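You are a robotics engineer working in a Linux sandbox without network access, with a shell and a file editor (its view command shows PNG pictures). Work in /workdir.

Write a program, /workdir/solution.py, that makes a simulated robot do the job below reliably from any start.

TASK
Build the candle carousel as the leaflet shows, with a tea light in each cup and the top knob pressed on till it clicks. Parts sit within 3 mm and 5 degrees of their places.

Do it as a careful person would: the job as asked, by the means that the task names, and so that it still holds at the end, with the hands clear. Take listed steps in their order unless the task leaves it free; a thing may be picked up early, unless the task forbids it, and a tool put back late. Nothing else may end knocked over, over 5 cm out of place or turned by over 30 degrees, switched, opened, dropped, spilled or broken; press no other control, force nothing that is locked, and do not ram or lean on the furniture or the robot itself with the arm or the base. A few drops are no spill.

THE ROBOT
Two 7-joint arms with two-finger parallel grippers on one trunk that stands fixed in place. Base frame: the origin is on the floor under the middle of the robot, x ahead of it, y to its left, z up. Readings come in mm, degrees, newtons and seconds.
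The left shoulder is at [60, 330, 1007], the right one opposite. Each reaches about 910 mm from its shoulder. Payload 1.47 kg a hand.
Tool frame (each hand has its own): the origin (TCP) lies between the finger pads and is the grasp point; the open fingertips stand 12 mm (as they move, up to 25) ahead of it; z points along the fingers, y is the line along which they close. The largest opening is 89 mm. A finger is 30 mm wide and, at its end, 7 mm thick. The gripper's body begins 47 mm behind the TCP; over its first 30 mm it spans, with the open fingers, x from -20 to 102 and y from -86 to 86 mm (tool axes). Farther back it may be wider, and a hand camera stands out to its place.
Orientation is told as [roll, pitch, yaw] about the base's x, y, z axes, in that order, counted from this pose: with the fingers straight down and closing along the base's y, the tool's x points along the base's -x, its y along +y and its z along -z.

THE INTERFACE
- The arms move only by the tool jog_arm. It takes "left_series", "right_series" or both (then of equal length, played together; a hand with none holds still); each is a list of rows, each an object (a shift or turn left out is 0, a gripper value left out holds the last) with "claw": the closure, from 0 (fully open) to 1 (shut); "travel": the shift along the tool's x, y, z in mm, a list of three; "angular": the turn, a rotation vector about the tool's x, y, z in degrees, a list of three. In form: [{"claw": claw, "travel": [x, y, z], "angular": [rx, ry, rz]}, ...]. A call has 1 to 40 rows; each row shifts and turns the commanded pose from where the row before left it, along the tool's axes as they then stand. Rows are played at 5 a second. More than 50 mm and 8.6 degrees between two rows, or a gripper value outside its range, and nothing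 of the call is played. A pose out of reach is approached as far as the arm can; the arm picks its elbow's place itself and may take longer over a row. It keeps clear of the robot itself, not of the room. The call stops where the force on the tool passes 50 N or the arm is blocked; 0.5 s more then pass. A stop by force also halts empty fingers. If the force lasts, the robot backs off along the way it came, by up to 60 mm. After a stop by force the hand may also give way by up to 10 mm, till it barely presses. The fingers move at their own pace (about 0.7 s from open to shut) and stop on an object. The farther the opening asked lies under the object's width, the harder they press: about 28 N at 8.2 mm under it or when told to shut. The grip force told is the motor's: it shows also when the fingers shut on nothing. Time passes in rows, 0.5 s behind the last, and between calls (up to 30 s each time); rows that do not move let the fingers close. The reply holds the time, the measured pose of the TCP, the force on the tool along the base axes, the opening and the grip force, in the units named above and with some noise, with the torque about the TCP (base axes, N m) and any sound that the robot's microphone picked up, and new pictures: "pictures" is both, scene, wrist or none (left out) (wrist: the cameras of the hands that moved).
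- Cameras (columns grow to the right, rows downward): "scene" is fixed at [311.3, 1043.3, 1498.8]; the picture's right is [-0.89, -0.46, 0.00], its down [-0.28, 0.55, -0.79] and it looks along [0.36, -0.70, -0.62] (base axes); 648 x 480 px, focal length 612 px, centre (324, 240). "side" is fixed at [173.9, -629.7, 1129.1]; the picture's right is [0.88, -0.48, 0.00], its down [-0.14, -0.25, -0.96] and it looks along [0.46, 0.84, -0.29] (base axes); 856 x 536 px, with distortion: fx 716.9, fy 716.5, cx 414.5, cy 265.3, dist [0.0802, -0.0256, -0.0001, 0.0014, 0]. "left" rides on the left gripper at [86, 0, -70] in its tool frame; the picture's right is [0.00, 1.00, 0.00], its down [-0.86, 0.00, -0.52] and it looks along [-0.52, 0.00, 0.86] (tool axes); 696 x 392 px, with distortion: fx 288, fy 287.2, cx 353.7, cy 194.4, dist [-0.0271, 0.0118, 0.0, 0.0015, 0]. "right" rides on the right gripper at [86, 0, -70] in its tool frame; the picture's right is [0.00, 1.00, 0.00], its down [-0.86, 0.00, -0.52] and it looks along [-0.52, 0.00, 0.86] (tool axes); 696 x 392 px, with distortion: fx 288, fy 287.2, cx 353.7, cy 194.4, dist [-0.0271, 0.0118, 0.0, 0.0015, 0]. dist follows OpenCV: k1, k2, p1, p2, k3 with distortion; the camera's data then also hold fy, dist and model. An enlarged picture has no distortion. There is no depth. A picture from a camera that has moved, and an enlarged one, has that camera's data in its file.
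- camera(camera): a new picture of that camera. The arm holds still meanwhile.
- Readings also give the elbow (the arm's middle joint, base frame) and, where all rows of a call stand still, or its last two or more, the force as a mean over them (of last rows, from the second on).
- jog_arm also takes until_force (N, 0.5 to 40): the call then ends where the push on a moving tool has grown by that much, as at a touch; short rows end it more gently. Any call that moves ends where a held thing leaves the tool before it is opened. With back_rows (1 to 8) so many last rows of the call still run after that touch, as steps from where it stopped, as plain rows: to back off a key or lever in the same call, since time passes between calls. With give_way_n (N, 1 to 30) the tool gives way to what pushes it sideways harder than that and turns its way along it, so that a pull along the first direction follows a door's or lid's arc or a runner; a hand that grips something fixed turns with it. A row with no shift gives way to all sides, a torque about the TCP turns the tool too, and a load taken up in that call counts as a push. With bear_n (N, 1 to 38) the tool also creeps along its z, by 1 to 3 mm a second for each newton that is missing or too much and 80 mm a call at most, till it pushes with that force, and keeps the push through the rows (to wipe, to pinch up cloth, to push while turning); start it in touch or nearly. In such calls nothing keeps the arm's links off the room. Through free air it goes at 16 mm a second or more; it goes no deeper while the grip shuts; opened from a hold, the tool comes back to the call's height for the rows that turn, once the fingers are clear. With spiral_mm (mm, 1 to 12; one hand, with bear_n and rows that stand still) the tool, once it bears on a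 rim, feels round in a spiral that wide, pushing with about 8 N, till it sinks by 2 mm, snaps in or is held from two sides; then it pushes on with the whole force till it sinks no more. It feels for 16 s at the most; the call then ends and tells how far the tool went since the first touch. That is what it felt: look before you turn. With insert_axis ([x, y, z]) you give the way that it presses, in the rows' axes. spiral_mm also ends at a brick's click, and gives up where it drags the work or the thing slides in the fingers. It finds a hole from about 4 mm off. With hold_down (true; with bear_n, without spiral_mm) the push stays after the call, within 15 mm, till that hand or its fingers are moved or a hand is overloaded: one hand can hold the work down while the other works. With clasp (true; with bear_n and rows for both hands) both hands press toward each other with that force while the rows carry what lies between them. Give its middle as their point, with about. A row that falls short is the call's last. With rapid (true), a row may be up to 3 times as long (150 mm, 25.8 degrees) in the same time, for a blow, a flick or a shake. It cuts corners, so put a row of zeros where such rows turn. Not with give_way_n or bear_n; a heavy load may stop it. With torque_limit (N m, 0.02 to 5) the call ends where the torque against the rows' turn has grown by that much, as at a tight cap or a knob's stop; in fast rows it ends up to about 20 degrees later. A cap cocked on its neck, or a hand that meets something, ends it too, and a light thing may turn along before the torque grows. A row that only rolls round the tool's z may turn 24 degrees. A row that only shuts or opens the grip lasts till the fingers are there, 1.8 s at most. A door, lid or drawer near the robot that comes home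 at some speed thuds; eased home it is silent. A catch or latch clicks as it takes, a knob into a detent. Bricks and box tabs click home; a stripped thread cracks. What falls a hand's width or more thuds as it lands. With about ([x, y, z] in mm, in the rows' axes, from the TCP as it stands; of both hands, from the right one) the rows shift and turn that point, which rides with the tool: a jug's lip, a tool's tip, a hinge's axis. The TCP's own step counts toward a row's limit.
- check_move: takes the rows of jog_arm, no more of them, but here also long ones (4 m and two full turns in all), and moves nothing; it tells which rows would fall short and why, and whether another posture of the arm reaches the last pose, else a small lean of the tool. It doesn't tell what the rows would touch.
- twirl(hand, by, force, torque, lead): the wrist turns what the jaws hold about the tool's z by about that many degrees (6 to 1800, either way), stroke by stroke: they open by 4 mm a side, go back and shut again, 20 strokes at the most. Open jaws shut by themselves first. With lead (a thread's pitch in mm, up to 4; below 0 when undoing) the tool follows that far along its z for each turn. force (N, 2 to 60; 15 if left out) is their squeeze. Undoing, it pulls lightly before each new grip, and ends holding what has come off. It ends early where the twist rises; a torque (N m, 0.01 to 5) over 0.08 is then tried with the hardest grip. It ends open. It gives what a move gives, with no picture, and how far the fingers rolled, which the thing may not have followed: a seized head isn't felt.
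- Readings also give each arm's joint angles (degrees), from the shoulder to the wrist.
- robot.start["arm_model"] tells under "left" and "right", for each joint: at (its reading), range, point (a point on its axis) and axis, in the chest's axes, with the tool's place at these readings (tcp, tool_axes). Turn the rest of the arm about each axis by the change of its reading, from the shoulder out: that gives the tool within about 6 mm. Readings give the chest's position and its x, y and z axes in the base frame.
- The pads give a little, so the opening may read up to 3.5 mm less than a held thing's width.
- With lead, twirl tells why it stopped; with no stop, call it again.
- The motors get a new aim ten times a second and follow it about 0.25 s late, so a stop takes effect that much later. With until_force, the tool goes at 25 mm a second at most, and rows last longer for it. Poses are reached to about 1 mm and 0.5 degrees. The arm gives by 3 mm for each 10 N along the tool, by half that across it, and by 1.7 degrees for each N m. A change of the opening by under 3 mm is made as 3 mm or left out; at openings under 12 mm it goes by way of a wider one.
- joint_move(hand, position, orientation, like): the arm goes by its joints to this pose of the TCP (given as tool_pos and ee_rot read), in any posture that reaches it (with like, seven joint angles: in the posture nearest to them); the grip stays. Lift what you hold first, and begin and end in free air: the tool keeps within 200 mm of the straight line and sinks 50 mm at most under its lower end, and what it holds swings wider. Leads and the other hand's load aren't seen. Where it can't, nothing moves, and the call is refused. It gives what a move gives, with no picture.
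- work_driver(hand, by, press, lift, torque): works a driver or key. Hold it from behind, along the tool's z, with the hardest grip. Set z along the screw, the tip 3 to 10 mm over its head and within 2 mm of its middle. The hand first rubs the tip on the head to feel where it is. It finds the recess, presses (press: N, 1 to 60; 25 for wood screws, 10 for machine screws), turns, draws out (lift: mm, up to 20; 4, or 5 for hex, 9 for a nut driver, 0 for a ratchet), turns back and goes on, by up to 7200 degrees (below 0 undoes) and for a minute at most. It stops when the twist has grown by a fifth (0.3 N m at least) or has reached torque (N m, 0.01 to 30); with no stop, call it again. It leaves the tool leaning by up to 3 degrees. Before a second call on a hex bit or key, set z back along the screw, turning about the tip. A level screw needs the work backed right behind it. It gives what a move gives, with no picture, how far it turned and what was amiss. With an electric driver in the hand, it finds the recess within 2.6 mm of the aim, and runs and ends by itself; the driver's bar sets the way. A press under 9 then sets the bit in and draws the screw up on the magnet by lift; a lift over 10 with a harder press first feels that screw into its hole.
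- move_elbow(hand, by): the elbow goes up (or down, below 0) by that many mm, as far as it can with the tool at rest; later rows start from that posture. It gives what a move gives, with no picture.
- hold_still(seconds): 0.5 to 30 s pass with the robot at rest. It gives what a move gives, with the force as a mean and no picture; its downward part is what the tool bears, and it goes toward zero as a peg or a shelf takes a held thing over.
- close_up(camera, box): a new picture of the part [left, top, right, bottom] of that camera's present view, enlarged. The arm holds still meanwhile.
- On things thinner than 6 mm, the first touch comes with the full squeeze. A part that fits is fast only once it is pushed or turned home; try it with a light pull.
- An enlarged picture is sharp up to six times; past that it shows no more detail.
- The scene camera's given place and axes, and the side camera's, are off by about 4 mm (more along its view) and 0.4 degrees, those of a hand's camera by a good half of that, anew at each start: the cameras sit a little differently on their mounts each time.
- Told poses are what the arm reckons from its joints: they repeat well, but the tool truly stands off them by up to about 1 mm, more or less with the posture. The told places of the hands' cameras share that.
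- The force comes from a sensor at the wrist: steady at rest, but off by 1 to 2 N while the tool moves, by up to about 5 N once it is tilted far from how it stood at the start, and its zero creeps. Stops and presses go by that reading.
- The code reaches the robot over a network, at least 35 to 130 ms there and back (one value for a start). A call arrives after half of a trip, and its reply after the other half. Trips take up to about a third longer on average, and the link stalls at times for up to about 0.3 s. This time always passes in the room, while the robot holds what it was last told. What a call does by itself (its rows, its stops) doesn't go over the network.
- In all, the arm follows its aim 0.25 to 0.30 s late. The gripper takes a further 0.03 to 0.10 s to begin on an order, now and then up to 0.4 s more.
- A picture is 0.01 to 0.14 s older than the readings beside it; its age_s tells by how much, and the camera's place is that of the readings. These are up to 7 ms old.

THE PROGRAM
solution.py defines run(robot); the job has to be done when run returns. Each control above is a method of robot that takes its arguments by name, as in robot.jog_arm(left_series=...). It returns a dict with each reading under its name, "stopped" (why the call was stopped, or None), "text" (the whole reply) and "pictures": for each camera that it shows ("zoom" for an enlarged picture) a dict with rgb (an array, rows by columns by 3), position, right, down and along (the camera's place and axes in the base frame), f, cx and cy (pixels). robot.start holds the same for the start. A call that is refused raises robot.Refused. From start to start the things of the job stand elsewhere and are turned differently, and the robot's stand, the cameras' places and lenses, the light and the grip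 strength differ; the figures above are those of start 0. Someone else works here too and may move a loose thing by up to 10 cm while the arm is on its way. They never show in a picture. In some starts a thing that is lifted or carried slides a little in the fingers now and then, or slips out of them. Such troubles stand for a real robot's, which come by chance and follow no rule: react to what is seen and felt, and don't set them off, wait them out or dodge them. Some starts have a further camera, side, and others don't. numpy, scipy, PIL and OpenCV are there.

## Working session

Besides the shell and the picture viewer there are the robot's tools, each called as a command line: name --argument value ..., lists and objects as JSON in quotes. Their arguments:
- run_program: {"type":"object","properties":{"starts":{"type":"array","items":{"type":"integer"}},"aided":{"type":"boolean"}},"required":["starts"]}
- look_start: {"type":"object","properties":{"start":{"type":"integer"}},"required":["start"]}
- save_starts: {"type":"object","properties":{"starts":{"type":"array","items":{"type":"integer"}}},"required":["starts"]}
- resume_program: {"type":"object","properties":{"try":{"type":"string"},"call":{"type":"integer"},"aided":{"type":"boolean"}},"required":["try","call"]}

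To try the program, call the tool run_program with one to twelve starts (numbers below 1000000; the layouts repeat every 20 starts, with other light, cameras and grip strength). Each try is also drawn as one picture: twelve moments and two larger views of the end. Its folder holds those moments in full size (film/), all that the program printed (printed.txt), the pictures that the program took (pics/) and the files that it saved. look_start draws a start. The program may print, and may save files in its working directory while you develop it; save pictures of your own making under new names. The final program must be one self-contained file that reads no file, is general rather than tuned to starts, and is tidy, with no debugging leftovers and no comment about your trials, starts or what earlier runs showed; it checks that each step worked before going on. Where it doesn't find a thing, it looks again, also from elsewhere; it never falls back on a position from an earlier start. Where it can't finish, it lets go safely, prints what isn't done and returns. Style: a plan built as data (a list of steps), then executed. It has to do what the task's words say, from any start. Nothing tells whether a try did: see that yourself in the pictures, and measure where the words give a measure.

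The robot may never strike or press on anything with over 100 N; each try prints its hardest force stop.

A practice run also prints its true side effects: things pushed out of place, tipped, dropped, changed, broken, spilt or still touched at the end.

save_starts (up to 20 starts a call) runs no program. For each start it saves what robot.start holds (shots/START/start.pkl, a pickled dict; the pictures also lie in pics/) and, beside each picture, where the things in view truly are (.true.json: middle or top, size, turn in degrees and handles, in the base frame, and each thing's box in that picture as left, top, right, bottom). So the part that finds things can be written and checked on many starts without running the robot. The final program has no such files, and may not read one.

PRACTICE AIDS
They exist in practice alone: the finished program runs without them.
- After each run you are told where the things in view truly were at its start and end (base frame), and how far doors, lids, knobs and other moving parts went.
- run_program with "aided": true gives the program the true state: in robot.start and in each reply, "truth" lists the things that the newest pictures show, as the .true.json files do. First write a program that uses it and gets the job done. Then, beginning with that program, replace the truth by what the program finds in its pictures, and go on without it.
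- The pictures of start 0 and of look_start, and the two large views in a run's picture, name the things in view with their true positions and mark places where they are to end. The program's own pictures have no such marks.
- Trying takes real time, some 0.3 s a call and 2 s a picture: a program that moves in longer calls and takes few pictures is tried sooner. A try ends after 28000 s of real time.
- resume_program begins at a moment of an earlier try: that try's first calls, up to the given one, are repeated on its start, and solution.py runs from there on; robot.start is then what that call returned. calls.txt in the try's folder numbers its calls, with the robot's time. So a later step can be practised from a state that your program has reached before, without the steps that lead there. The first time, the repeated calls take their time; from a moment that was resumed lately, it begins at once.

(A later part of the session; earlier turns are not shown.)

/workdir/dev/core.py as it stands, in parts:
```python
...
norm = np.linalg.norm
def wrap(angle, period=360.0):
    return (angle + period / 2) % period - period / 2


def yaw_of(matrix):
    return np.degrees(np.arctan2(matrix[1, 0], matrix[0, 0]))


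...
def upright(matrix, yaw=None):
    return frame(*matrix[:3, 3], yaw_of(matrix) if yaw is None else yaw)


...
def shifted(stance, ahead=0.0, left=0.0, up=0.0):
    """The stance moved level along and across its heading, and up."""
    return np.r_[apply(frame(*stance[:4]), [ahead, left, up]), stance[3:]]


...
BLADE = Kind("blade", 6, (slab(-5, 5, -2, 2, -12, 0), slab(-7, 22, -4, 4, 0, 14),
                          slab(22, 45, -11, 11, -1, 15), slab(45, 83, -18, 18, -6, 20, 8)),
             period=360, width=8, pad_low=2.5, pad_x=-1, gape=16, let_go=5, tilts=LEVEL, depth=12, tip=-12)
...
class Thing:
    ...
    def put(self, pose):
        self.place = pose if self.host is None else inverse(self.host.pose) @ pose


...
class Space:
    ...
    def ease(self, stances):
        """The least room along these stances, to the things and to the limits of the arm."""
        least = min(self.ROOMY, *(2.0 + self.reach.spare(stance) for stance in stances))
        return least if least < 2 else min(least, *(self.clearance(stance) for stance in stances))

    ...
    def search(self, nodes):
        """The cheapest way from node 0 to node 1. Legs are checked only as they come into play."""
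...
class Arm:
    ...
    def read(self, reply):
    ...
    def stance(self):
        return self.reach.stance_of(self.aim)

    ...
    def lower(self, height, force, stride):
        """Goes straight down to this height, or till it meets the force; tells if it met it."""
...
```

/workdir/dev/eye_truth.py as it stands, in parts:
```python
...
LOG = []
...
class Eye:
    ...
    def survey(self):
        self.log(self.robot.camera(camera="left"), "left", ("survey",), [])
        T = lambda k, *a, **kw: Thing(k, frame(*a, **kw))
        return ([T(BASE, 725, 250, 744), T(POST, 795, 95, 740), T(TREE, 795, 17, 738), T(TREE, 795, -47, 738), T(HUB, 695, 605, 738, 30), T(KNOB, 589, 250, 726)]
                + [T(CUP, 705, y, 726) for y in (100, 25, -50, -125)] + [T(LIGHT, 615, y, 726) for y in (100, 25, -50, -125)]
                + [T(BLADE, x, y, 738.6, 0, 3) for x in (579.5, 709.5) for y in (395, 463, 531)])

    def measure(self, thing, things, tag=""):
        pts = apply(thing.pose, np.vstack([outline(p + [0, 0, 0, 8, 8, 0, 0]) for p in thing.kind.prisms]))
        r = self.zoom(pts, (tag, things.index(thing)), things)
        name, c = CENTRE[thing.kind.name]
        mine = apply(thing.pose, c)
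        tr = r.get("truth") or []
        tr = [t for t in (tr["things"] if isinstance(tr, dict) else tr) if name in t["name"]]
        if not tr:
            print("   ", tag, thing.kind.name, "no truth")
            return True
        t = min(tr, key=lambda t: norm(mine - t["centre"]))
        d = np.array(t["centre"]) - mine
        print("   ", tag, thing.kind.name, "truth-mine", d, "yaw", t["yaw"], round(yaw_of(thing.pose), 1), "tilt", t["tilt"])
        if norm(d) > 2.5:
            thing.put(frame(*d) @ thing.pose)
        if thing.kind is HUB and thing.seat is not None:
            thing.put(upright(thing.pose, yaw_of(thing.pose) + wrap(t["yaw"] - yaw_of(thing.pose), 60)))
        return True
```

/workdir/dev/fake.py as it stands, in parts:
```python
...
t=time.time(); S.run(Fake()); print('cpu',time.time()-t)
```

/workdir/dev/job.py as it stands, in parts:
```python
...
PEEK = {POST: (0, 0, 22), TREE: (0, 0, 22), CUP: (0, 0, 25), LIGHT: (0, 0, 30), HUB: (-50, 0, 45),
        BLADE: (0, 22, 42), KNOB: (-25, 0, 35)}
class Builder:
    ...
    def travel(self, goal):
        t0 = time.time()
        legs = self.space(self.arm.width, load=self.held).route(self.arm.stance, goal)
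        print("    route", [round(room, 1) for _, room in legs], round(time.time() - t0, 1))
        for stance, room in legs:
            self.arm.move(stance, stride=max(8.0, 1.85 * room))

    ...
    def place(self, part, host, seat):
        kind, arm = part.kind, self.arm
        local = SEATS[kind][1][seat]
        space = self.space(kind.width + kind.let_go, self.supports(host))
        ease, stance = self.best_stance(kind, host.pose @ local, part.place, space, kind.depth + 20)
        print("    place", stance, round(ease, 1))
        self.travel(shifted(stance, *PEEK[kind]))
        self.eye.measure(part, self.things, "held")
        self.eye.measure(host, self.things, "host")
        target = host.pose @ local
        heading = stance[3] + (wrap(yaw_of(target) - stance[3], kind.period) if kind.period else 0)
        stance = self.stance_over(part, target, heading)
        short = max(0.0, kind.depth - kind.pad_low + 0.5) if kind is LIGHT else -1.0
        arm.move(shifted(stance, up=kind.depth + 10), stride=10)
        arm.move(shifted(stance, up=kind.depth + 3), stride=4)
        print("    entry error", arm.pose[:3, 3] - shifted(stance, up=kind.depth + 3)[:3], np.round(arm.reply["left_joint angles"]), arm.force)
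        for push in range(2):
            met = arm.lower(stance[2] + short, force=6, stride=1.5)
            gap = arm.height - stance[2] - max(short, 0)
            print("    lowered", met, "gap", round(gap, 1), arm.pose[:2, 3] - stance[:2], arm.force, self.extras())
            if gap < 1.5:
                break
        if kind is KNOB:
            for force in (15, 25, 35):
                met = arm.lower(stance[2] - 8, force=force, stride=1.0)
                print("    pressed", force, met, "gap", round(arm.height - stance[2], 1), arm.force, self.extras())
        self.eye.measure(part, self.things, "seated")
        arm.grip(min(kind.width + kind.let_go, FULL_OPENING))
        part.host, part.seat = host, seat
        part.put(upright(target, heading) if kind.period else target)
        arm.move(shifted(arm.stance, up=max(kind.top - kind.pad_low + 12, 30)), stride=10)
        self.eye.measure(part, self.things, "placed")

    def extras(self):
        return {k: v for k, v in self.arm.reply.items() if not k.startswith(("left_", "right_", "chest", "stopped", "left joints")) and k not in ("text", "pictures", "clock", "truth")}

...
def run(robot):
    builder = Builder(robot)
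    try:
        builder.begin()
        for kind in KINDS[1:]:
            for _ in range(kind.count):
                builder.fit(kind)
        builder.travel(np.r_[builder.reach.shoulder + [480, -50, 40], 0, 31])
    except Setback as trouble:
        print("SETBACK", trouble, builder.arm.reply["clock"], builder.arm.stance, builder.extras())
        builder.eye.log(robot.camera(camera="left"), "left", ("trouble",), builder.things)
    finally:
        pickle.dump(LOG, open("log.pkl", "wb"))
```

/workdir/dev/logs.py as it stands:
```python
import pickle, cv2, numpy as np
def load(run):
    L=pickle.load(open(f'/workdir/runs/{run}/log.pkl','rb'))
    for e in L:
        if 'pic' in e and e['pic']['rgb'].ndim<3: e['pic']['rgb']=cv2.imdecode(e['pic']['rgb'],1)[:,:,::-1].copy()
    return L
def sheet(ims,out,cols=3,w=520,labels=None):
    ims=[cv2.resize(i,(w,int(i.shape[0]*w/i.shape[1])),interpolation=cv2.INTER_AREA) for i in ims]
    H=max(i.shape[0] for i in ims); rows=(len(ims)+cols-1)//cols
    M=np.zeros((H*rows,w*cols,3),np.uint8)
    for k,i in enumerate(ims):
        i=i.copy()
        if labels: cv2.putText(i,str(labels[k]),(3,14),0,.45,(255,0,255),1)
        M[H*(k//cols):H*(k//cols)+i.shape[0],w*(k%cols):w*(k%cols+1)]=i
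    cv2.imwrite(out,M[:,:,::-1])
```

View /tmp/a.png

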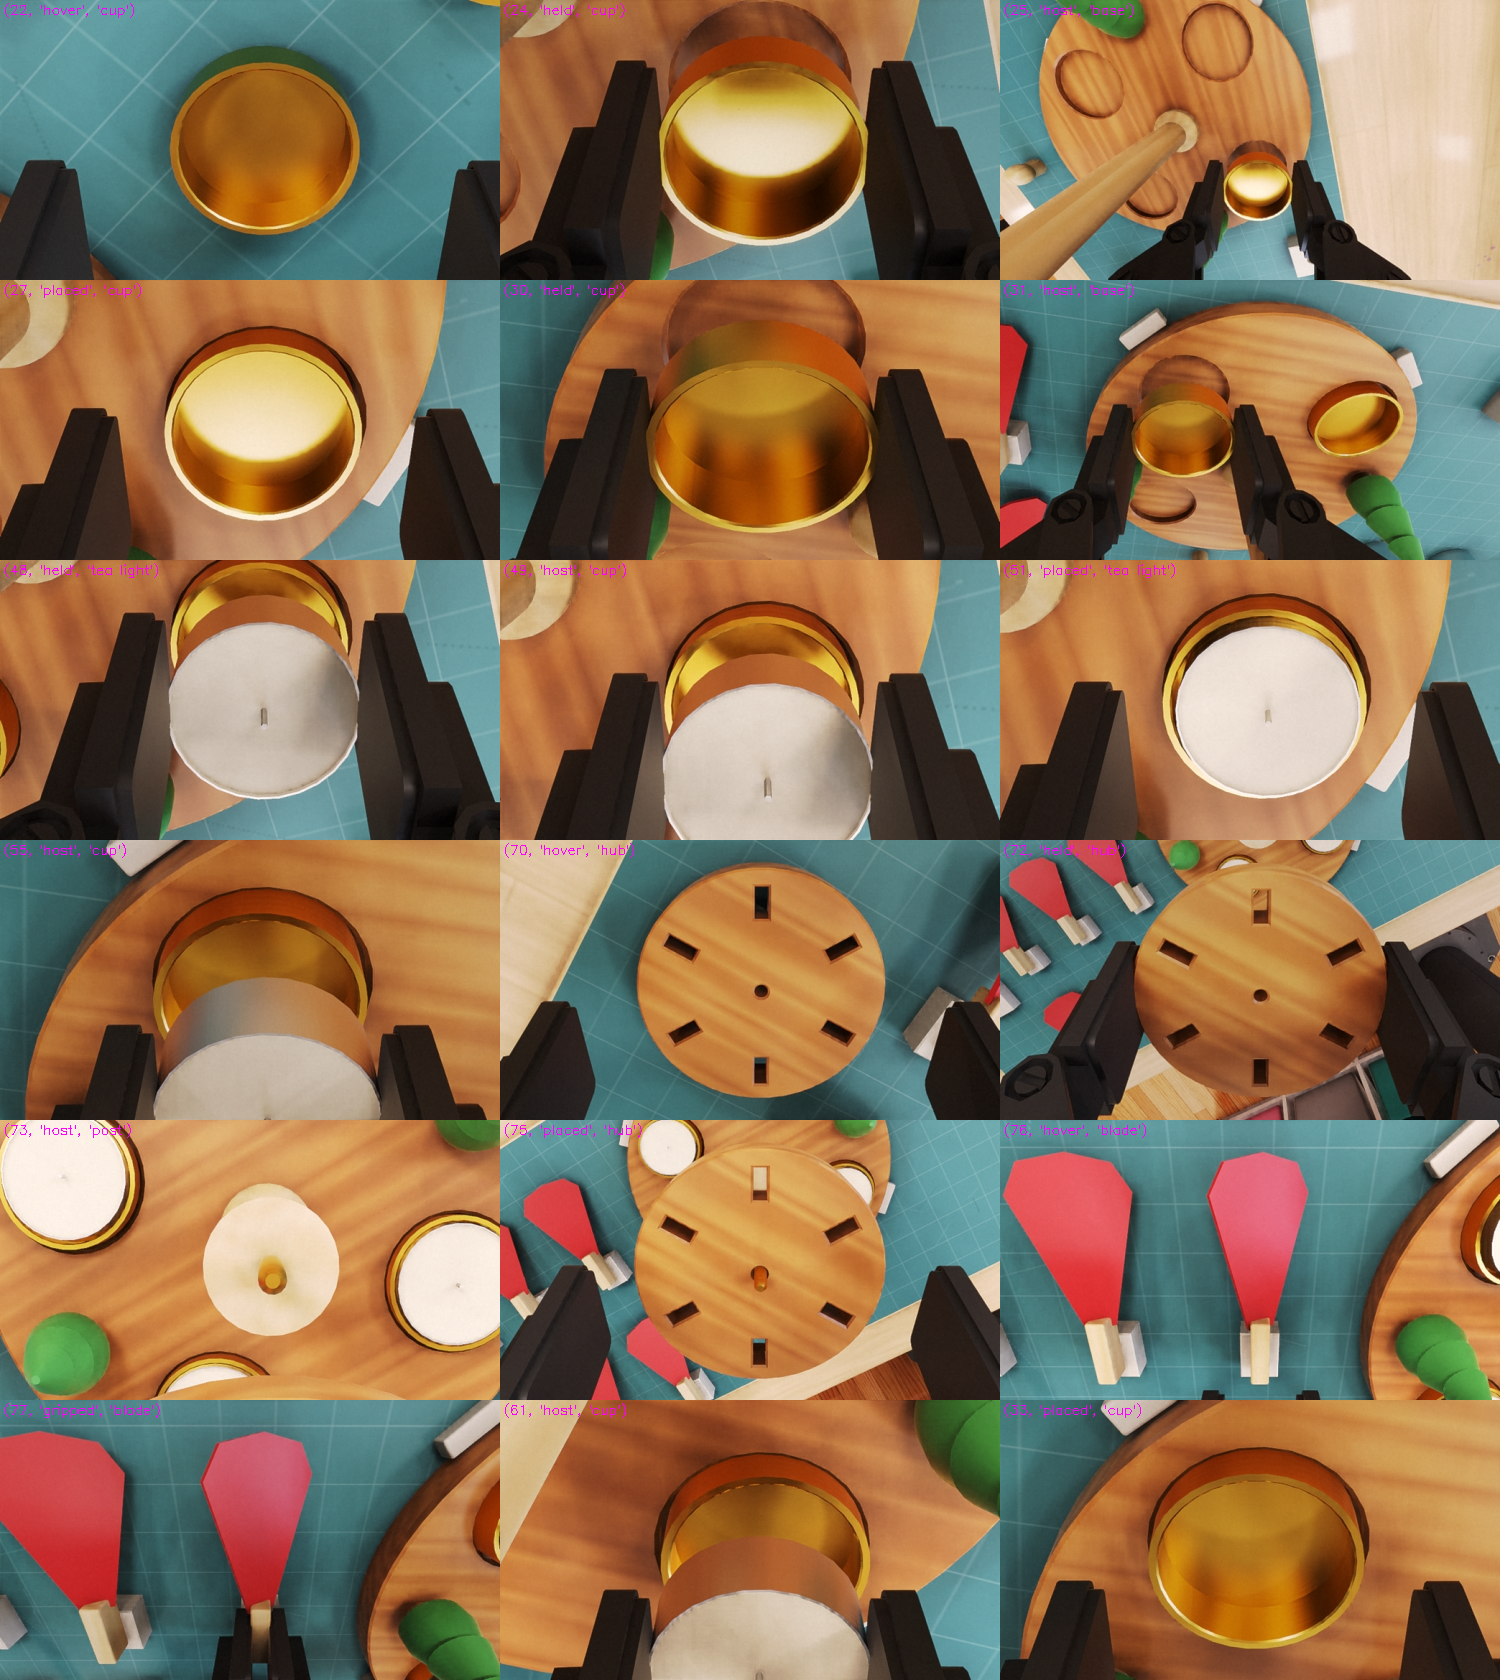

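```bash
cd /workdir && python3 - <<'E'
s=open('dev/job.py').read()
s=s.replace('''        self.travel(shifted(stance, *PEEK[kind]))
''','''        ahead, side, up = PEEK[kind]
        space = self.space(arm.width, load=part)
        peeks = [shifted(stance, ahead, sign * side, up) + [0, 0, 0, 0, tilt] for tilt in (0, 6, 12) for sign in (1, -1)]
        self.travel(max(peeks, key=lambda peek: min(space.ease([peek]), 6)))
''')
s=s.replace("[round(room, 1) for _, room in legs]","np.array([room for _, room in legs])")
s=s.replace('''        for push in range(2):
            met = arm.lower(stance[2] + short, force=6, stride=1.5)''','''        for force in (6, 12):
            met = arm.lower(stance[2] + short, force=force, stride=1.5)''')
s=s.replace('''        self.eye.measure(part, self.things, "placed")
''','''        self.eye.measure(part, self.things, "placed")
        if kind is BLADE:
            self.eye.measure(host, self.things, "after")
''')
s=s.replace('''        pickle.dump(LOG, open("log.pkl", "wb"))''','''        pickle.dump(LOG, open("log.pkl", "wb"))
        print("\\n" * 3 + "." * 1500)''')
open('dev/job.py','w').write(s)
s=open('dev/eye_truth.py').read()
s=s.replace("T(BLADE, x, y, 738.6, 0, 3) for x in (579.5, 709.5)","T(BLADE, x, y, 740, 0, 3) for x in (580.1, 710.1)")
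s=s.replace('''            thing.put(upright(thing.pose, yaw_of(thing.pose) + wrap(t["yaw"] - yaw_of(thing.pose), 60)))''','''            thing.put(upright(thing.pose, yaw_of(thing.pose) + wrap(t["yaw"] - yaw_of(thing.pose), 60)))
            if norm(d) > 1.3:
                print("HUB OFF")''')
open('dev/eye_truth.py','w').write(s)
E
cat dev/core.py dev/eye_truth.py dev/job.py > solution.py; cd /tmp && python3 /workdir/dev/fake.py | grep  "from\|SET\|cpu" | tail -4
```

```text
blade from [710.1 531.  740. ] to [699. 235. 913.] tilt 0 ease 4.4 t 388.6
blade from [580.1 531.  740. ] to [751. 265. 913.] tilt 4 ease 4.4 t 419.4
knob from [589. 250. 726.] to [725. 250. 913.] tilt 0 ease 1.5 t 446.0
cpu 74.02283668518066
```

run_program --starts '[3,4,5,6,7,8]' --aided true

```text
start 3: the program ran to its end; ended at 335 s after 231 calls; force stops 0; side effects: none; picture: runs/013_start3/film.png
truly, at the start (base frame, mm): carousel post middle [795.0, 95.0, 823.0], turned -90.0 degrees; wooden tree middle [795.0, 17.0, 760.0], turned -90.0 degrees; wooden tree middle [795.0, -47.0, 760.0], turned -90.0 degrees; candle cup middle [705.0, 100.0, 732.0], turned -90.0 degrees; tea light middle [615.0, 100.0, 734.0], turned -90.0 degrees; candle cup middle [705.0, 25.0, 732.0], turned -90.0 degrees; tea light middle [615.0, 25.0, 734.0], turned -90.0 degrees; candle cup middle [705.0, -50.0, 732.0], turned -90.0 degrees; tea light middle [615.0, -50.0, 734.0], turned -90.0 degrees; candle cup middle [705.0, -125.0, 732.0], turned -90.0 degrees; tea light middle [615.0, -125.0, 734.0], turned -90.0 degrees; fan hub middle [695.0, 605.0, 745.0], turned -90.0 degrees; fan blade middle [618.0, 395.0, 742.0], turned 0.0 degrees; fan blade middle [618.0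, 463.0, 742.0], turned 0.0 degrees; fan blade middle [618.0, 531.0, 742.0], turned 0.0 degrees; fan blade middle [748.0, 395.0, 742.0], turned 0.0 degrees
truly, at the end (base frame, mm): carousel post middle [725.0, 250.0, 827.0], turned -87.0 degrees; wooden tree middle [726.0, 176.0, 766.0], turned -51.0 degrees; wooden tree middle [725.0, 325.0, 766.0], turned -95.0 degrees; candle cup middle [770.0, 206.0, 745.0], turned 31.0 degrees; tea light middle [770.0, 206.0, 748.0], turned 22.0 degrees; candle cup middle [770.0, 296.0, 745.0], turned -56.0 degrees; tea light middle [770.0, 295.0, 748.0], turned -50.0 degrees; candle cup middle [681.0, 205.0, 745.0], turned -63.0 degrees; tea light middle [680.0, 206.0, 748.0], turned -40.0 degrees; candle cup middle [680.0, 295.0, 745.0], turned -54.0 degrees; tea light middle [713.0, -123.0, 734.0], turned -89.0 degrees; fan hub middle [695.0, 605.0, 745.0], turned -90.0 degrees; fan blade middle [618.0, 395.0, 742.0], turned 0.0 degrees; fan blade middle [618.0, 463.0, 742.0], turned 0.0 degrees; fan blade middle [618.0, 531.0, 742.0], turned 0.0 degrees; fan blade middle [748.0, 395.0, 742.0], turned 0.0 degrees
t 290.0
    route [ 8.5 14.  14. ] 2.8
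    hover tea light truth-mine [0. 0. 0.] yaw -90.0 0.0 tilt 0
    gripped 36.9 [ 0.  -0.1  0.3] [32. 55.  4. 69. -4. 57.  2.]
    gripped tea light truth-mine [0. 1. 0.] yaw -90.0 -34.4 tilt 0
    place [679.5 205.2 774.4  16.5  -0.3] 8.8
    route [11.3] 0.4
    held tea light truth-mine [-0.6  0.8  0.5] yaw -39.0 16.6 tilt 0
    host cup truth-mine [ 1.   0.  -0.5] yaw -63.0 0.0 tilt 0
    entry error [ 0.1 -0.   0.2] [16. 43. -7. 85.  6. 53. 24.] [-0.1 -0.1  0.2]
    lowered False gap 0.5 [0.4 0.3] [ 0.2 -0.1  0.4] {}
    seated tea light truth-mine [-0.4  0.8  0.5] yaw -39.0 16.5 tilt 0
    placed tea light truth-mine [0. 1. 0.] yaw -40.0 0.0 tilt 0
tea light from [ 615. -125.  726.] to [680. 295. 740.] tilt 4 ease 11.5 t 322.6
    route [11.7] 0.2
    hover tea light truth-mine [0. 0. 0.] yaw -90.0 0.0 tilt 0
    gripped 28.8 [-0.1  0.2  0.3] [37. 64.  5. 53. -5. 59.  2.]
SETBACK not gripped 334.7 [ 615.6 -125.5  760.3  -39.4    4. ] {}



................................................................................................................................................................................................................................................................................................................................................................................................................................................................................................................................................................................................................................................................................................................................................................................................................................................................................................................................................................................................................................................................................................................................................................................................................................................................................................................................................................................................................................................................................................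............................................................

start 4: the program ran to its end; ended at 515 s after 367 calls; force stops 0; side effects: none; picture: runs/013_start4/film.png
truly, at the start (base frame, mm): carousel post middle [795.0, 95.0, 823.0], turned -90.0 degrees; wooden tree middle [795.0, 17.0, 760.0], turned -90.0 degrees; wooden tree middle [795.0, -47.0, 760.0], turned -90.0 degrees; candle cup middle [705.0, 100.0, 732.0], turned -90.0 degrees; tea light middle [615.0, 100.0, 734.0], turned -90.0 degrees; candle cup middle [705.0, 25.0, 732.0], turned -90.0 degrees; tea light middle [615.0, 25.0, 734.0], turned -90.0 degrees; candle cup middle [705.0, -50.0, 732.0], turned -90.0 degrees; tea light middle [615.0, -50.0, 734.0], turned -90.0 degrees; candle cup middle [705.0, -125.0, 732.0], turned -90.0 degrees; tea light middle [615.0, -125.0, 734.0], turned -90.0 degrees; fan hub middle [695.0, 605.0, 745.0], turned -90.0 degrees; fan blade middle [618.0, 395.0, 742.0], turned 0.0 degrees; fan blade middle [618.0, 463.0, 742.0], turned 0.0 degrees; fan blade middle [618.0, 531.0, 742.0], turned 0.0 degrees; fan blade middle [748.0, 395.0, 742.0], turned 0.0 degrees
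truly, at the end (base frame, mm): carousel post middle [725.0, 250.0, 827.0], turned -75.0 degrees; wooden tree middle [725.0, 176.0, 766.0], turned -52.0 degrees; wooden tree middle [725.0, 324.0, 766.0], turned -95.0 degrees; candle cup middle [770.0, 205.0, 745.0], turned 32.0 degrees; tea light middle [770.0, 205.0, 748.0], turned 22.0 degrees; candle cup middle [770.0, 295.0, 745.0], turned -55.0 degrees; tea light middle [770.0, 295.0, 748.0], turned -49.0 degrees; candle cup middle [680.0, 205.0, 745.0], turned -63.0 degrees; tea light middle [680.0, 205.0, 748.0], turned -44.0 degrees; candle cup middle [680.0, 295.0, 745.0], turned -38.0 degrees; tea light middle [680.0, 295.0, 748.0], turned -57.0 degrees; fan hub middle [725.0, 250.0, 906.0], turned -151.0 degrees; fan blade middle [783.0, 215.0, 915.0], turned -31.0 degrees; fan blade middle [726.0, 319.0, 915.0], turned 89.0 degrees; fan blade middle [666.0, 286.0, 915.0], turned 149.0 degrees; fan blade middle [723.0, 182.0, 915.0], turned -91.0 degrees
  -9. 107.   8.  40. -26.]
    gripped blade truth-mine [-0.  0.  0.] yaw 0.0 -0.0 tilt 3
    place [700.  265.3 940.  148.8   2.9] 4.3
    route [14.] 0.3
    held blade truth-mine [-0.2  0.5  0.3] yaw 149.0 149.0 tilt 0
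    host hub truth-mine [0. 0. 0.] yaw -151.0 -31.0 tilt 0
    entry error [0.7 0.3 0.1] [ 22.  43. -28.  61.  17.  83. 147.] [-0.3 -0.5  0.1]
    lowered False gap -1.0 [0.4 0.1] [-0.5 -0.1  0.9] {}
    seated blade truth-mine [ 0.  -0.1 -0.1] yaw 149.0 149.0 tilt 0
    placed blade truth-mine [-0.7  1.  -2. ] yaw 149.0 149.0 tilt 3
    after hub truth-mine [0. 0. 0.] yaw -151.0 -31.0 tilt 0
blade from [710.1 531.  740. ] to [698.8 235.5 913. ] tilt 0 ease 4.4 t 496.3
    route [14. 14.] 1.6
    hover blade truth-mine [ -22.3 -212.   173. ] yaw 89.0 0.0 tilt 3
    route [14. 14.] 0.7
    hover blade truth-mine [0. 0. 0.] yaw 89.0 0.0 tilt 3
    gripped 0.0 [-0.3  0.1 -0.1] [ 2. 33. -1. 76.  1. 71.  1.]
SETBACK not gripped 514.9 [688.9 319.  940.2   0.    0. ] {}



............................................................................................................................................................................................................................................................................................................................................................................................................................................................................................................................................................................................................................................................................................................................................................................................................................................................................................................................................................................................................................................................................................................................................................................................................................................................................................................................................................................................................................................................................................................................................................

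start 5: the program ran to its end; ended at 514 s after 367 calls; force stops 0; side effects: none; picture: runs/013_start5/film.png
truly, at the start (base frame, mm): carousel post middle [795.0, 95.0, 823.0], turned -90.0 degrees; wooden tree middle [795.0, 17.0, 760.0], turned -90.0 degrees; wooden tree middle [795.0, -47.0, 760.0], turned -90.0 degrees; candle cup middle [705.0, 100.0, 732.0], turned -90.0 degrees; tea light middle [615.0, 100.0, 734.0], turned -90.0 degrees; candle cup middle [705.0, 25.0, 732.0], turned -90.0 degrees; tea light middle [615.0, 25.0, 734.0], turned -90.0 degrees; candle cup middle [705.0, -50.0, 732.0], turned -90.0 degrees; tea light middle [615.0, -50.0, 734.0], turned -90.0 degrees; candle cup middle [705.0, -125.0, 732.0], turned -90.0 degrees; tea light middle [615.0, -125.0, 734.0], turned -90.0 degrees; fan hub middle [695.0, 605.0, 745.0], turned -90.0 degrees; fan blade middle [618.0, 395.0, 742.0], turned 0.0 degrees; fan blade middle [618.0, 463.0, 742.0], turned 0.0 degrees; fan blade middle [618.0, 531.0, 742.0], turned 0.0 degrees; fan blade middle [748.0, 395.0, 742.0], turned 0.0 degrees
truly, at the end (base frame, mm): carousel post middle [725.0, 250.0, 827.0], turned -86.0 degrees; wooden tree middle [725.0, 176.0, 766.0], turned -56.0 degrees; wooden tree middle [725.0, 324.0, 766.0], turned -95.0 degrees; candle cup middle [770.0, 205.0, 745.0], turned 31.0 degrees; tea light middle [769.0, 205.0, 748.0], turned 7.0 degrees; candle cup middle [770.0, 295.0, 745.0], turned -56.0 degrees; tea light middle [770.0, 294.0, 748.0], turned -49.0 degrees; candle cup middle [680.0, 205.0, 745.0], turned -63.0 degrees; tea light middle [680.0, 205.0, 748.0], turned -44.0 degrees; candle cup middle [680.0, 296.0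, 745.0], turned -38.0 degrees; tea light middle [680.0, 295.0, 748.0], turned -67.0 degrees; fan hub middle [725.0, 250.0, 906.0], turned -150.0 degrees; fan blade middle [784.0, 216.0, 915.0], turned -30.0 degrees; fan blade middle [725.0, 318.0, 915.0], turned 90.0 degrees; fan blade middle [666.0, 284.0, 915.0], turned 150.0 degrees; fan blade middle [725.0, 182.0, 915.0], turned -90.0 degrees
. -14. 107.  12.  41. -29.]
    gripped blade truth-mine [0. 0. 0.] yaw 0.0 -0.0 tilt 3
    place [699.5 264.9 939.9 150.    2.9] 4.2
    route [14.] 0.5
    held blade truth-mine [-0.2  0.8  0.3] yaw 150.0 149.8 tilt 0
    host hub truth-mine [0. 0. 0.] yaw -150.0 -30.0 tilt 0
    entry error [-0.3 -0.1 -0.4] [ 26.  44. -35.  62.  22.  83. 145.] [ 0.1 -0.4 -0.2]
    lowered False gap -0.6 [ 0.2 -0.4] [ 0.  -0.3  0.3] {}
    seated blade truth-mine [-0.3  0.5  0.6] yaw 150.0 150.3 tilt 0
    placed blade truth-mine [-0.1  0.  -2. ] yaw 150.0 150.0 tilt 3
    after hub truth-mine [0. 0. 0.] yaw -150.0 -30.0 tilt 0
blade from [710.1 531.  740. ] to [699. 235. 913.] tilt 0 ease 4.4 t 494.8
    route [14. 14.] 1.0
    hover blade truth-mine [ -23.3 -213.   173. ] yaw 90.0 0.0 tilt 3
    route [14. 14.] 0.3
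    hover blade truth-mine [0. 0. 0.] yaw 90.0 0.0 tilt 3
    gripped 0.0 [ 0.  -0.3 -0.2] [ 7. 33. -8. 76.  4. 72. -1.]
SETBACK not gripped 513.5 [688.  317.9 940.2  -0.   -0. ] {}



............................................................................................................................................................................................................................................................................................................................................................................................................................................................................................................................................................................................................................................................................................................................................................................................................................................................................................................................................................................................................................................................................................................................................................................................................................................................................................................................................................................................................................................................................................................................................................

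start 6: the program ran to its end; ended at 499 s after 368 calls; force stops 0; side effects: none; picture: runs/013_start6/film.png
truly, at the start (base frame, mm): carousel post middle [795.0, 95.0, 823.0], turned -90.0 degrees; wooden tree middle [795.0, 17.0, 760.0], turned -90.0 degrees; wooden tree middle [795.0, -47.0, 760.0], turned -90.0 degrees; candle cup middle [705.0, 100.0, 732.0], turned -90.0 degrees; tea light middle [615.0, 100.0, 734.0], turned -90.0 degrees; candle cup middle [705.0, 25.0, 732.0], turned -90.0 degrees; tea light middle [615.0, 25.0, 734.0], turned -90.0 degrees; candle cup middle [705.0, -50.0, 732.0], turned -90.0 degrees; tea light middle [615.0, -50.0, 734.0], turned -90.0 degrees; candle cup middle [705.0, -125.0, 732.0], turned -90.0 degrees; tea light middle [615.0, -125.0, 734.0], turned -90.0 degrees; fan hub middle [695.0, 605.0, 745.0], turned -90.0 degrees; fan blade middle [618.0, 395.0, 742.0], turned 0.0 degrees; fan blade middle [618.0, 463.0, 742.0], turned 0.0 degrees; fan blade middle [618.0, 531.0, 742.0], turned 0.0 degrees; fan blade middle [748.0, 395.0, 742.0], turned 0.0 degrees
truly, at the end (base frame, mm): carousel post middle [725.0, 250.0, 827.0], turned -77.0 degrees; wooden tree middle [725.0, 176.0, 766.0], turned -55.0 degrees; wooden tree middle [725.0, 324.0, 766.0], turned -93.0 degrees; candle cup middle [770.0, 205.0, 745.0], turned 29.0 degrees; tea light middle [771.0, 205.0, 748.0], turned 17.0 degrees; candle cup middle [771.0, 294.0, 745.0], turned -56.0 degrees; tea light middle [770.0, 295.0, 748.0], turned -49.0 degrees; candle cup middle [680.0, 205.0, 745.0], turned -62.0 degrees; tea light middle [681.0, 204.0, 748.0], turned -39.0 degrees; candle cup middle [680.0, 295.0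, 745.0], turned -34.0 degrees; tea light middle [680.0, 295.0, 748.0], turned -70.0 degrees; fan hub middle [725.0, 250.0, 906.0], turned -150.0 degrees; fan blade middle [785.0, 217.0, 915.0], turned -30.0 degrees; fan blade middle [725.0, 319.0, 915.0], turned 90.0 degrees; fan blade middle [666.0, 284.0, 915.0], turned 150.0 degrees; fan blade middle [726.0, 182.0, 915.0], turned -90.0 degrees
3. -11. 107.   9.  41. -27.]
    gripped blade truth-mine [0. 0. 0.] yaw 0.0 0.0 tilt 3
    place [699.5 265.  940.5 148.9   3. ] 4.4
    route [14.] 0.4
    held blade truth-mine [-1.   0.2  0.4] yaw 149.0 149.1 tilt 0
    host hub truth-mine [0. 0. 0.] yaw -151.0 -31.0 tilt 0
    entry error [ 0.  -0.7 -0. ] [ 23.  43. -29.  61.  18.  83. 146.] [ 0.2 -0.5  0.7]
    lowered False gap -0.7 [ 0.4 -0.4] [-0.2 -0.3  2. ] {}
    seated blade truth-mine [-1.1  0.3 -0.3] yaw 149.0 149.0 tilt 0
    placed blade truth-mine [-0.7 -1.  -2. ] yaw 150.0 149.0 tilt 3
    after hub truth-mine [0. 0. 0.] yaw -150.0 -31.0 tilt 0
blade from [710.1 531.  740. ] to [699. 235. 913.] tilt 0 ease 4.4 t 481.3
    route [14. 14.] 1.1
    hover blade truth-mine [ -23.3 -212.   173. ] yaw 90.0 0.0 tilt 3
    route [14. 14.] 0.6
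    hover blade truth-mine [0. 0. 0.] yaw 90.0 0.0 tilt 3
    gripped 0.0 [ 0.  -0.4  0.5] [ 2. 33. -2. 76.  1. 71.  0.]
SETBACK not gripped 499.2 [687.8 319.  940.2  -0.    0. ] {}



............................................................................................................................................................................................................................................................................................................................................................................................................................................................................................................................................................................................................................................................................................................................................................................................................................................................................................................................................................................................................................................................................................................................................................................................................................................................................................................................................................................................................................................................................................................................................................

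start 7: the program ran to its end; ended at 211 s after 149 calls; force stops 0; side effects: none; picture: runs/013_start7/film.png
truly, at the start (base frame, mm): carousel post middle [795.0, 95.0, 823.0], turned -90.0 degrees; wooden tree middle [795.0, 17.0, 760.0], turned -90.0 degrees; wooden tree middle [795.0, -47.0, 760.0], turned -90.0 degrees; candle cup middle [705.0, 100.0, 732.0], turned -90.0 degrees; tea light middle [615.0, 100.0, 734.0], turned -90.0 degrees; candle cup middle [705.0, 25.0, 732.0], turned -90.0 degrees; tea light middle [615.0, 25.0, 734.0], turned -90.0 degrees; candle cup middle [705.0, -50.0, 732.0], turned -90.0 degrees; tea light middle [615.0, -50.0, 734.0], turned -90.0 degrees; candle cup middle [705.0, -125.0, 732.0], turned -90.0 degrees; tea light middle [615.0, -125.0, 734.0], turned -90.0 degrees; fan hub middle [695.0, 605.0, 745.0], turned -90.0 degrees; fan blade middle [618.0, 395.0, 742.0], turned 0.0 degrees; fan blade middle [618.0, 463.0, 742.0], turned 0.0 degrees; fan blade middle [618.0, 531.0, 742.0], turned 0.0 degrees; fan blade middle [748.0, 395.0, 742.0], turned 0.0 degrees
truly, at the end (base frame, mm): carousel post middle [725.0, 250.0, 827.0], turned -76.0 degrees; wooden tree middle [726.0, 176.0, 766.0], turned -51.0 degrees; wooden tree middle [725.0, 324.0, 766.0], turned -95.0 degrees; candle cup middle [771.0, 205.0, 745.0], turned 31.0 degrees; tea light middle [615.0, 100.0, 734.0], turned -90.0 degrees; candle cup middle [770.0, 295.0, 745.0], turned -62.0 degrees; tea light middle [615.0, 25.0, 734.0], turned -90.0 degrees; candle cup middle [680.0, 205.0, 745.0], turned -63.0 degrees; tea light middle [615.0, -50.0, 734.0], turned -90.0 degrees; candle cup middle [742.0, -73.0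, 732.0], turned -91.0 degrees; tea light middle [615.0, -125.0, 734.0], turned -90.0 degrees; fan hub middle [695.0, 605.0, 745.0], turned -90.0 degrees; fan blade middle [619.0, 395.0, 742.0], turned 0.0 degrees; fan blade middle [618.0, 463.0, 742.0], turned 0.0 degrees; fan blade middle [618.0, 531.0, 742.0], turned 0.0 degrees; fan blade middle [749.0, 395.0, 742.0], turned 0.0 degrees
te [ 9.  11.1 14.  13.1] 3.1
    hover cup truth-mine [ 0.   0.  -0.5] yaw -90.0 0.0 tilt 0
    gripped 42.8 [ 0.8 -0.3  0. ] [28. 71.  5. 42. -6. 59.  2.]
    gripped cup truth-mine [1.  1.  0.5] yaw -90.0 -30.5 tilt 0
    place [681.6 205.  770.1  -3.4   8.1] 11.5
    route [14.  13.7] 0.4
    held cup truth-mine [ 0.5  0.7 -0.6] yaw -63.0 -3.5 tilt 0
    host base no truth
    entry error [ 0.5  0.2 -0.3] [12. 40. -1. 95. -1. 37.  9.] [ 0.5 -0.3 -0.3]
    lowered True gap 3.5 [ 0.4 -0.3] [ 0.3 -0.6 -0.7] {}
    lowered False gap 1.9 [-0.2 -0.4] [-2.4 -0.4  4.3] {}
    seated cup truth-mine [ 1.1  0.4 -0.4] yaw -63.0 -3.5 tilt 5
    placed cup truth-mine [ 0.   0.  -0.5] yaw -63.0 0.0 tilt 0
cup from [ 705. -125.  726.] to [680. 295. 739.] tilt 20 ease 9.9 t 198.2
    route [13.4 14. ] 0.3
    hover cup truth-mine [ 0.   0.  -0.5] yaw -90.0 0.0 tilt 0
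    gripped 32.8 [ 0.8 -0.2 -0.5] [32. 71.  7. 46. -9. 43.  4.]
SETBACK not gripped 211.0 [ 705.  -125.   758.5  -35.1   20. ] {}



............................................................................................................................................................................................................................................................................................................................................................................................................................................................................................................................................................................................................................................................................................................................................................................................................................................................................................................................................................................................................................................................................................................................................................................................................................................................................................................................................................................................................................................................................................................................................................

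start 8: the program ran to its end; ended at 82 s after 61 calls; force stops 0; side effects: none; picture: runs/013_start8/film.png
truly, at the start (base frame, mm): carousel post middle [795.0, 95.0, 823.0], turned -90.0 degrees; wooden tree middle [795.0, 17.0, 760.0], turned -90.0 degrees; wooden tree middle [795.0, -47.0, 760.0], turned -90.0 degrees; candle cup middle [705.0, 100.0, 732.0], turned -90.0 degrees; tea light middle [615.0, 100.0, 734.0], turned -90.0 degrees; candle cup middle [705.0, 25.0, 732.0], turned -90.0 degrees; tea light middle [615.0, 25.0, 734.0], turned -90.0 degrees; candle cup middle [705.0, -50.0, 732.0], turned -90.0 degrees; tea light middle [615.0, -50.0, 734.0], turned -90.0 degrees; candle cup middle [705.0, -125.0, 732.0], turned -90.0 degrees; tea light middle [615.0, -125.0, 734.0], turned -90.0 degrees; fan hub middle [695.0, 605.0, 745.0], turned -90.0 degrees; fan blade middle [618.0, 395.0, 742.0], turned 0.0 degrees; fan blade middle [618.0, 463.0, 742.0], turned 0.0 degrees; fan blade middle [618.0, 531.0, 742.0], turned 0.0 degrees; fan blade middle [748.0, 395.0, 742.0], turned 0.0 degrees
truly, at the end (base frame, mm): carousel post middle [725.0, 250.0, 827.0], turned -84.0 degrees; wooden tree middle [725.0, 176.0, 766.0], turned -52.0 degrees; wooden tree middle [615.0, 188.0, 737.0], turned -10.0 degrees; candle cup middle [705.0, 100.0, 732.0], turned -90.0 degrees; tea light middle [615.0, 100.0, 734.0], turned -90.0 degrees; candle cup middle [705.0, 25.0, 732.0], turned -90.0 degrees; tea light middle [615.0, 25.0, 734.0], turned -90.0 degrees; candle cup middle [705.0, -50.0, 732.0], turned -90.0 degrees; tea light middle [615.0, -50.0, 734.0], turned -90.0 degrees; candle cup middle [705.0, -125.0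, 732.0], turned -90.0 degrees; tea light middle [615.0, -125.0, 734.0], turned -90.0 degrees; fan hub middle [695.0, 605.0, 745.0], turned -90.0 degrees; fan blade middle [618.0, 395.0, 742.0], turned 0.0 degrees; fan blade middle [618.0, 463.0, 742.0], turned 0.0 degrees; fan blade middle [618.0, 531.0, 742.0], turned 0.0 degrees; fan blade middle [748.0, 395.0, 742.0], turned 0.0 degrees
ine [0.  0.  0.5] yaw -90.0 -23.1 tilt 0
    place [720.7 174.8 775.6  14.9  27.9] 13.6
    route [11.2] 0.2
    held tree truth-mine [-0.1 -0.1 -0.4] yaw -52.0 15.0 tilt 1
    host base no truth
    entry error [0.5 0.3 0.2] [ 34.  43. -21. 100.  -6.  16.  41.] [0.4 0.  0.2]
    lowered False gap -0.2 [0.3 0.2] [-0.1  0.2  1.8] {}
    seated tree truth-mine [-0.3 -0.1  0.7] yaw -52.0 14.9 tilt 1
    placed tree truth-mine [ 0.   0.  -0.5] yaw -52.0 0.0 tilt 0
tree from [795. -47. 738.] to [725. 324. 744.] tilt 28 ease 10.2 t 63.2
    route [13.2 14. ] 0.2
    hover tree truth-mine [ 0.   0.  -0.5] yaw -90.0 0.0 tilt 0
    gripped 25.9 [ 0.6 -0.6  0.3] [26. 75.  4. 41. -5. 36.  2.]
    gripped tree truth-mine [0.  0.  0.5] yaw -90.0 -27.1 tilt 0
    place [721.3 326.9 774.9 -32.4  28.1] 13.6
    route [14.  11.2] 0.8
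SETBACK stopped in row 14 (left hand): the held thing left the tool; the commanded pose is now the measured one 82.3 [661.1 247.5 927.7 -32.7  27.9] {'heard': 'thud'}



............................................................................................................................................................................................................................................................................................................................................................................................................................................................................................................................................................................................................................................................................................................................................................................................................................................................................................................................................................................................................................................................................................................................................................................................................................................................................................................................................................................................................................................................................................................................................................
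```

```bash
cd /workdir; for s in 3 4 5 6 7 8; do echo "== $s"; cat runs/013_start$s/printed.txt | python3 -c "
import sys,re,numpy as np
for l in sys.stdin:
    if 'truth-mine' in l and 'hover' not in l:
        v=np.array([float(x) for x in re.search(r'\[(.*?)\]',l).group(1).split()]); t=int(l.split()[-1])
        if np.linalg.norm(v)>2.6 or (t>1 and not ('blade' in l and t==3)): print(l.rstrip())
    if 'lowered True' in l or 'HUB' in l or 'heard' in l: print(l.rstrip()[:90])
"; done; python3 - <<'E'
import sys; sys.path.insert(0,'dev')
from logs import *
L=load('013_start5')
lab=lambda i,e:(i,e['tag'][0],e['things'][e['tag'][1]][0] if len(e['tag'])>1 and e['things'] else '')
sel=[78,79,81,86,88,89,93,95,99,100,102,103]
sheet([L[i]['pic']['rgb'] for i in sel],'/tmp/a.png',3,500,[lab(i,L[i]) for i in sel])
E
```

```text
== 3
    lowered True gap 1.7 [ 0.1 -0.2] [0.1 0.  0.5] {}
== 4
    gripped blade truth-mine [ 0. -0.  0.] yaw 0.0 0.0 tilt 2
== 5
== 6
    lowered True gap 9.0 [ 0.3 -0.2] [0.2 0.1 0. ] {}
    seated tree truth-mine [0.2 0.  1.4] yaw -55.0 10.7 tilt 3
    gripped tree truth-mine [1.  1.  0.5] yaw -89.0 -27.1 tilt 3
    held tree truth-mine [0.9 0.8 0.6] yaw -95.0 -32.6 tilt 3
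    lowered True gap 4.1 [ 1.  -0.4] [-0.3 -0.2 -0.3] {}
    seated tree truth-mine [1.  1.  0.9] yaw -94.0 -32.1 tilt 3
    lowered True gap 4.2 [ 0.8 -0.1] [0.3 0.1 0. ] {}
    seated cup truth-mine [ 0.2  0.3 -0. ] yaw -63.0 -3.3 tilt 4
    gripped blade truth-mine [ 0. -0.  1.] yaw 0.0 -0.0 tilt 2
    placed blade truth-mine [-1.4  1.  -2. ] yaw 89.0 88.0 tilt 3
== 7
    gripped post truth-mine [ 1.  -0.   2.5] yaw -87.0 -17.7 tilt 1
    gripped tree truth-mine [1.  2.  0.5] yaw -90.0 -23.1 tilt 4
    held tree truth-mine [ 0.2  2.  -0.1] yaw -51.0 15.0 tilt 4
    lowered True gap 9.1 [0.2 0.3] [ 0.2 -0.5 -0.6] {}
    seated tree truth-mine [0.7 0.7 0.5] yaw -51.0 15.0 tilt 4
    lowered True gap 3.4 [0.1 0.2] [ 0.  -0.3 -0.4] {}
    lowered True gap 3.5 [ 0.4 -0.3] [ 0.3 -0.6 -0.7] {}
    seated cup truth-mine [ 1.1  0.4 -0.4] yaw -63.0 -3.5 tilt 5
== 8
SETBACK stopped in row 14 (left hand): the held thing left the tool; the commanded pose is
```

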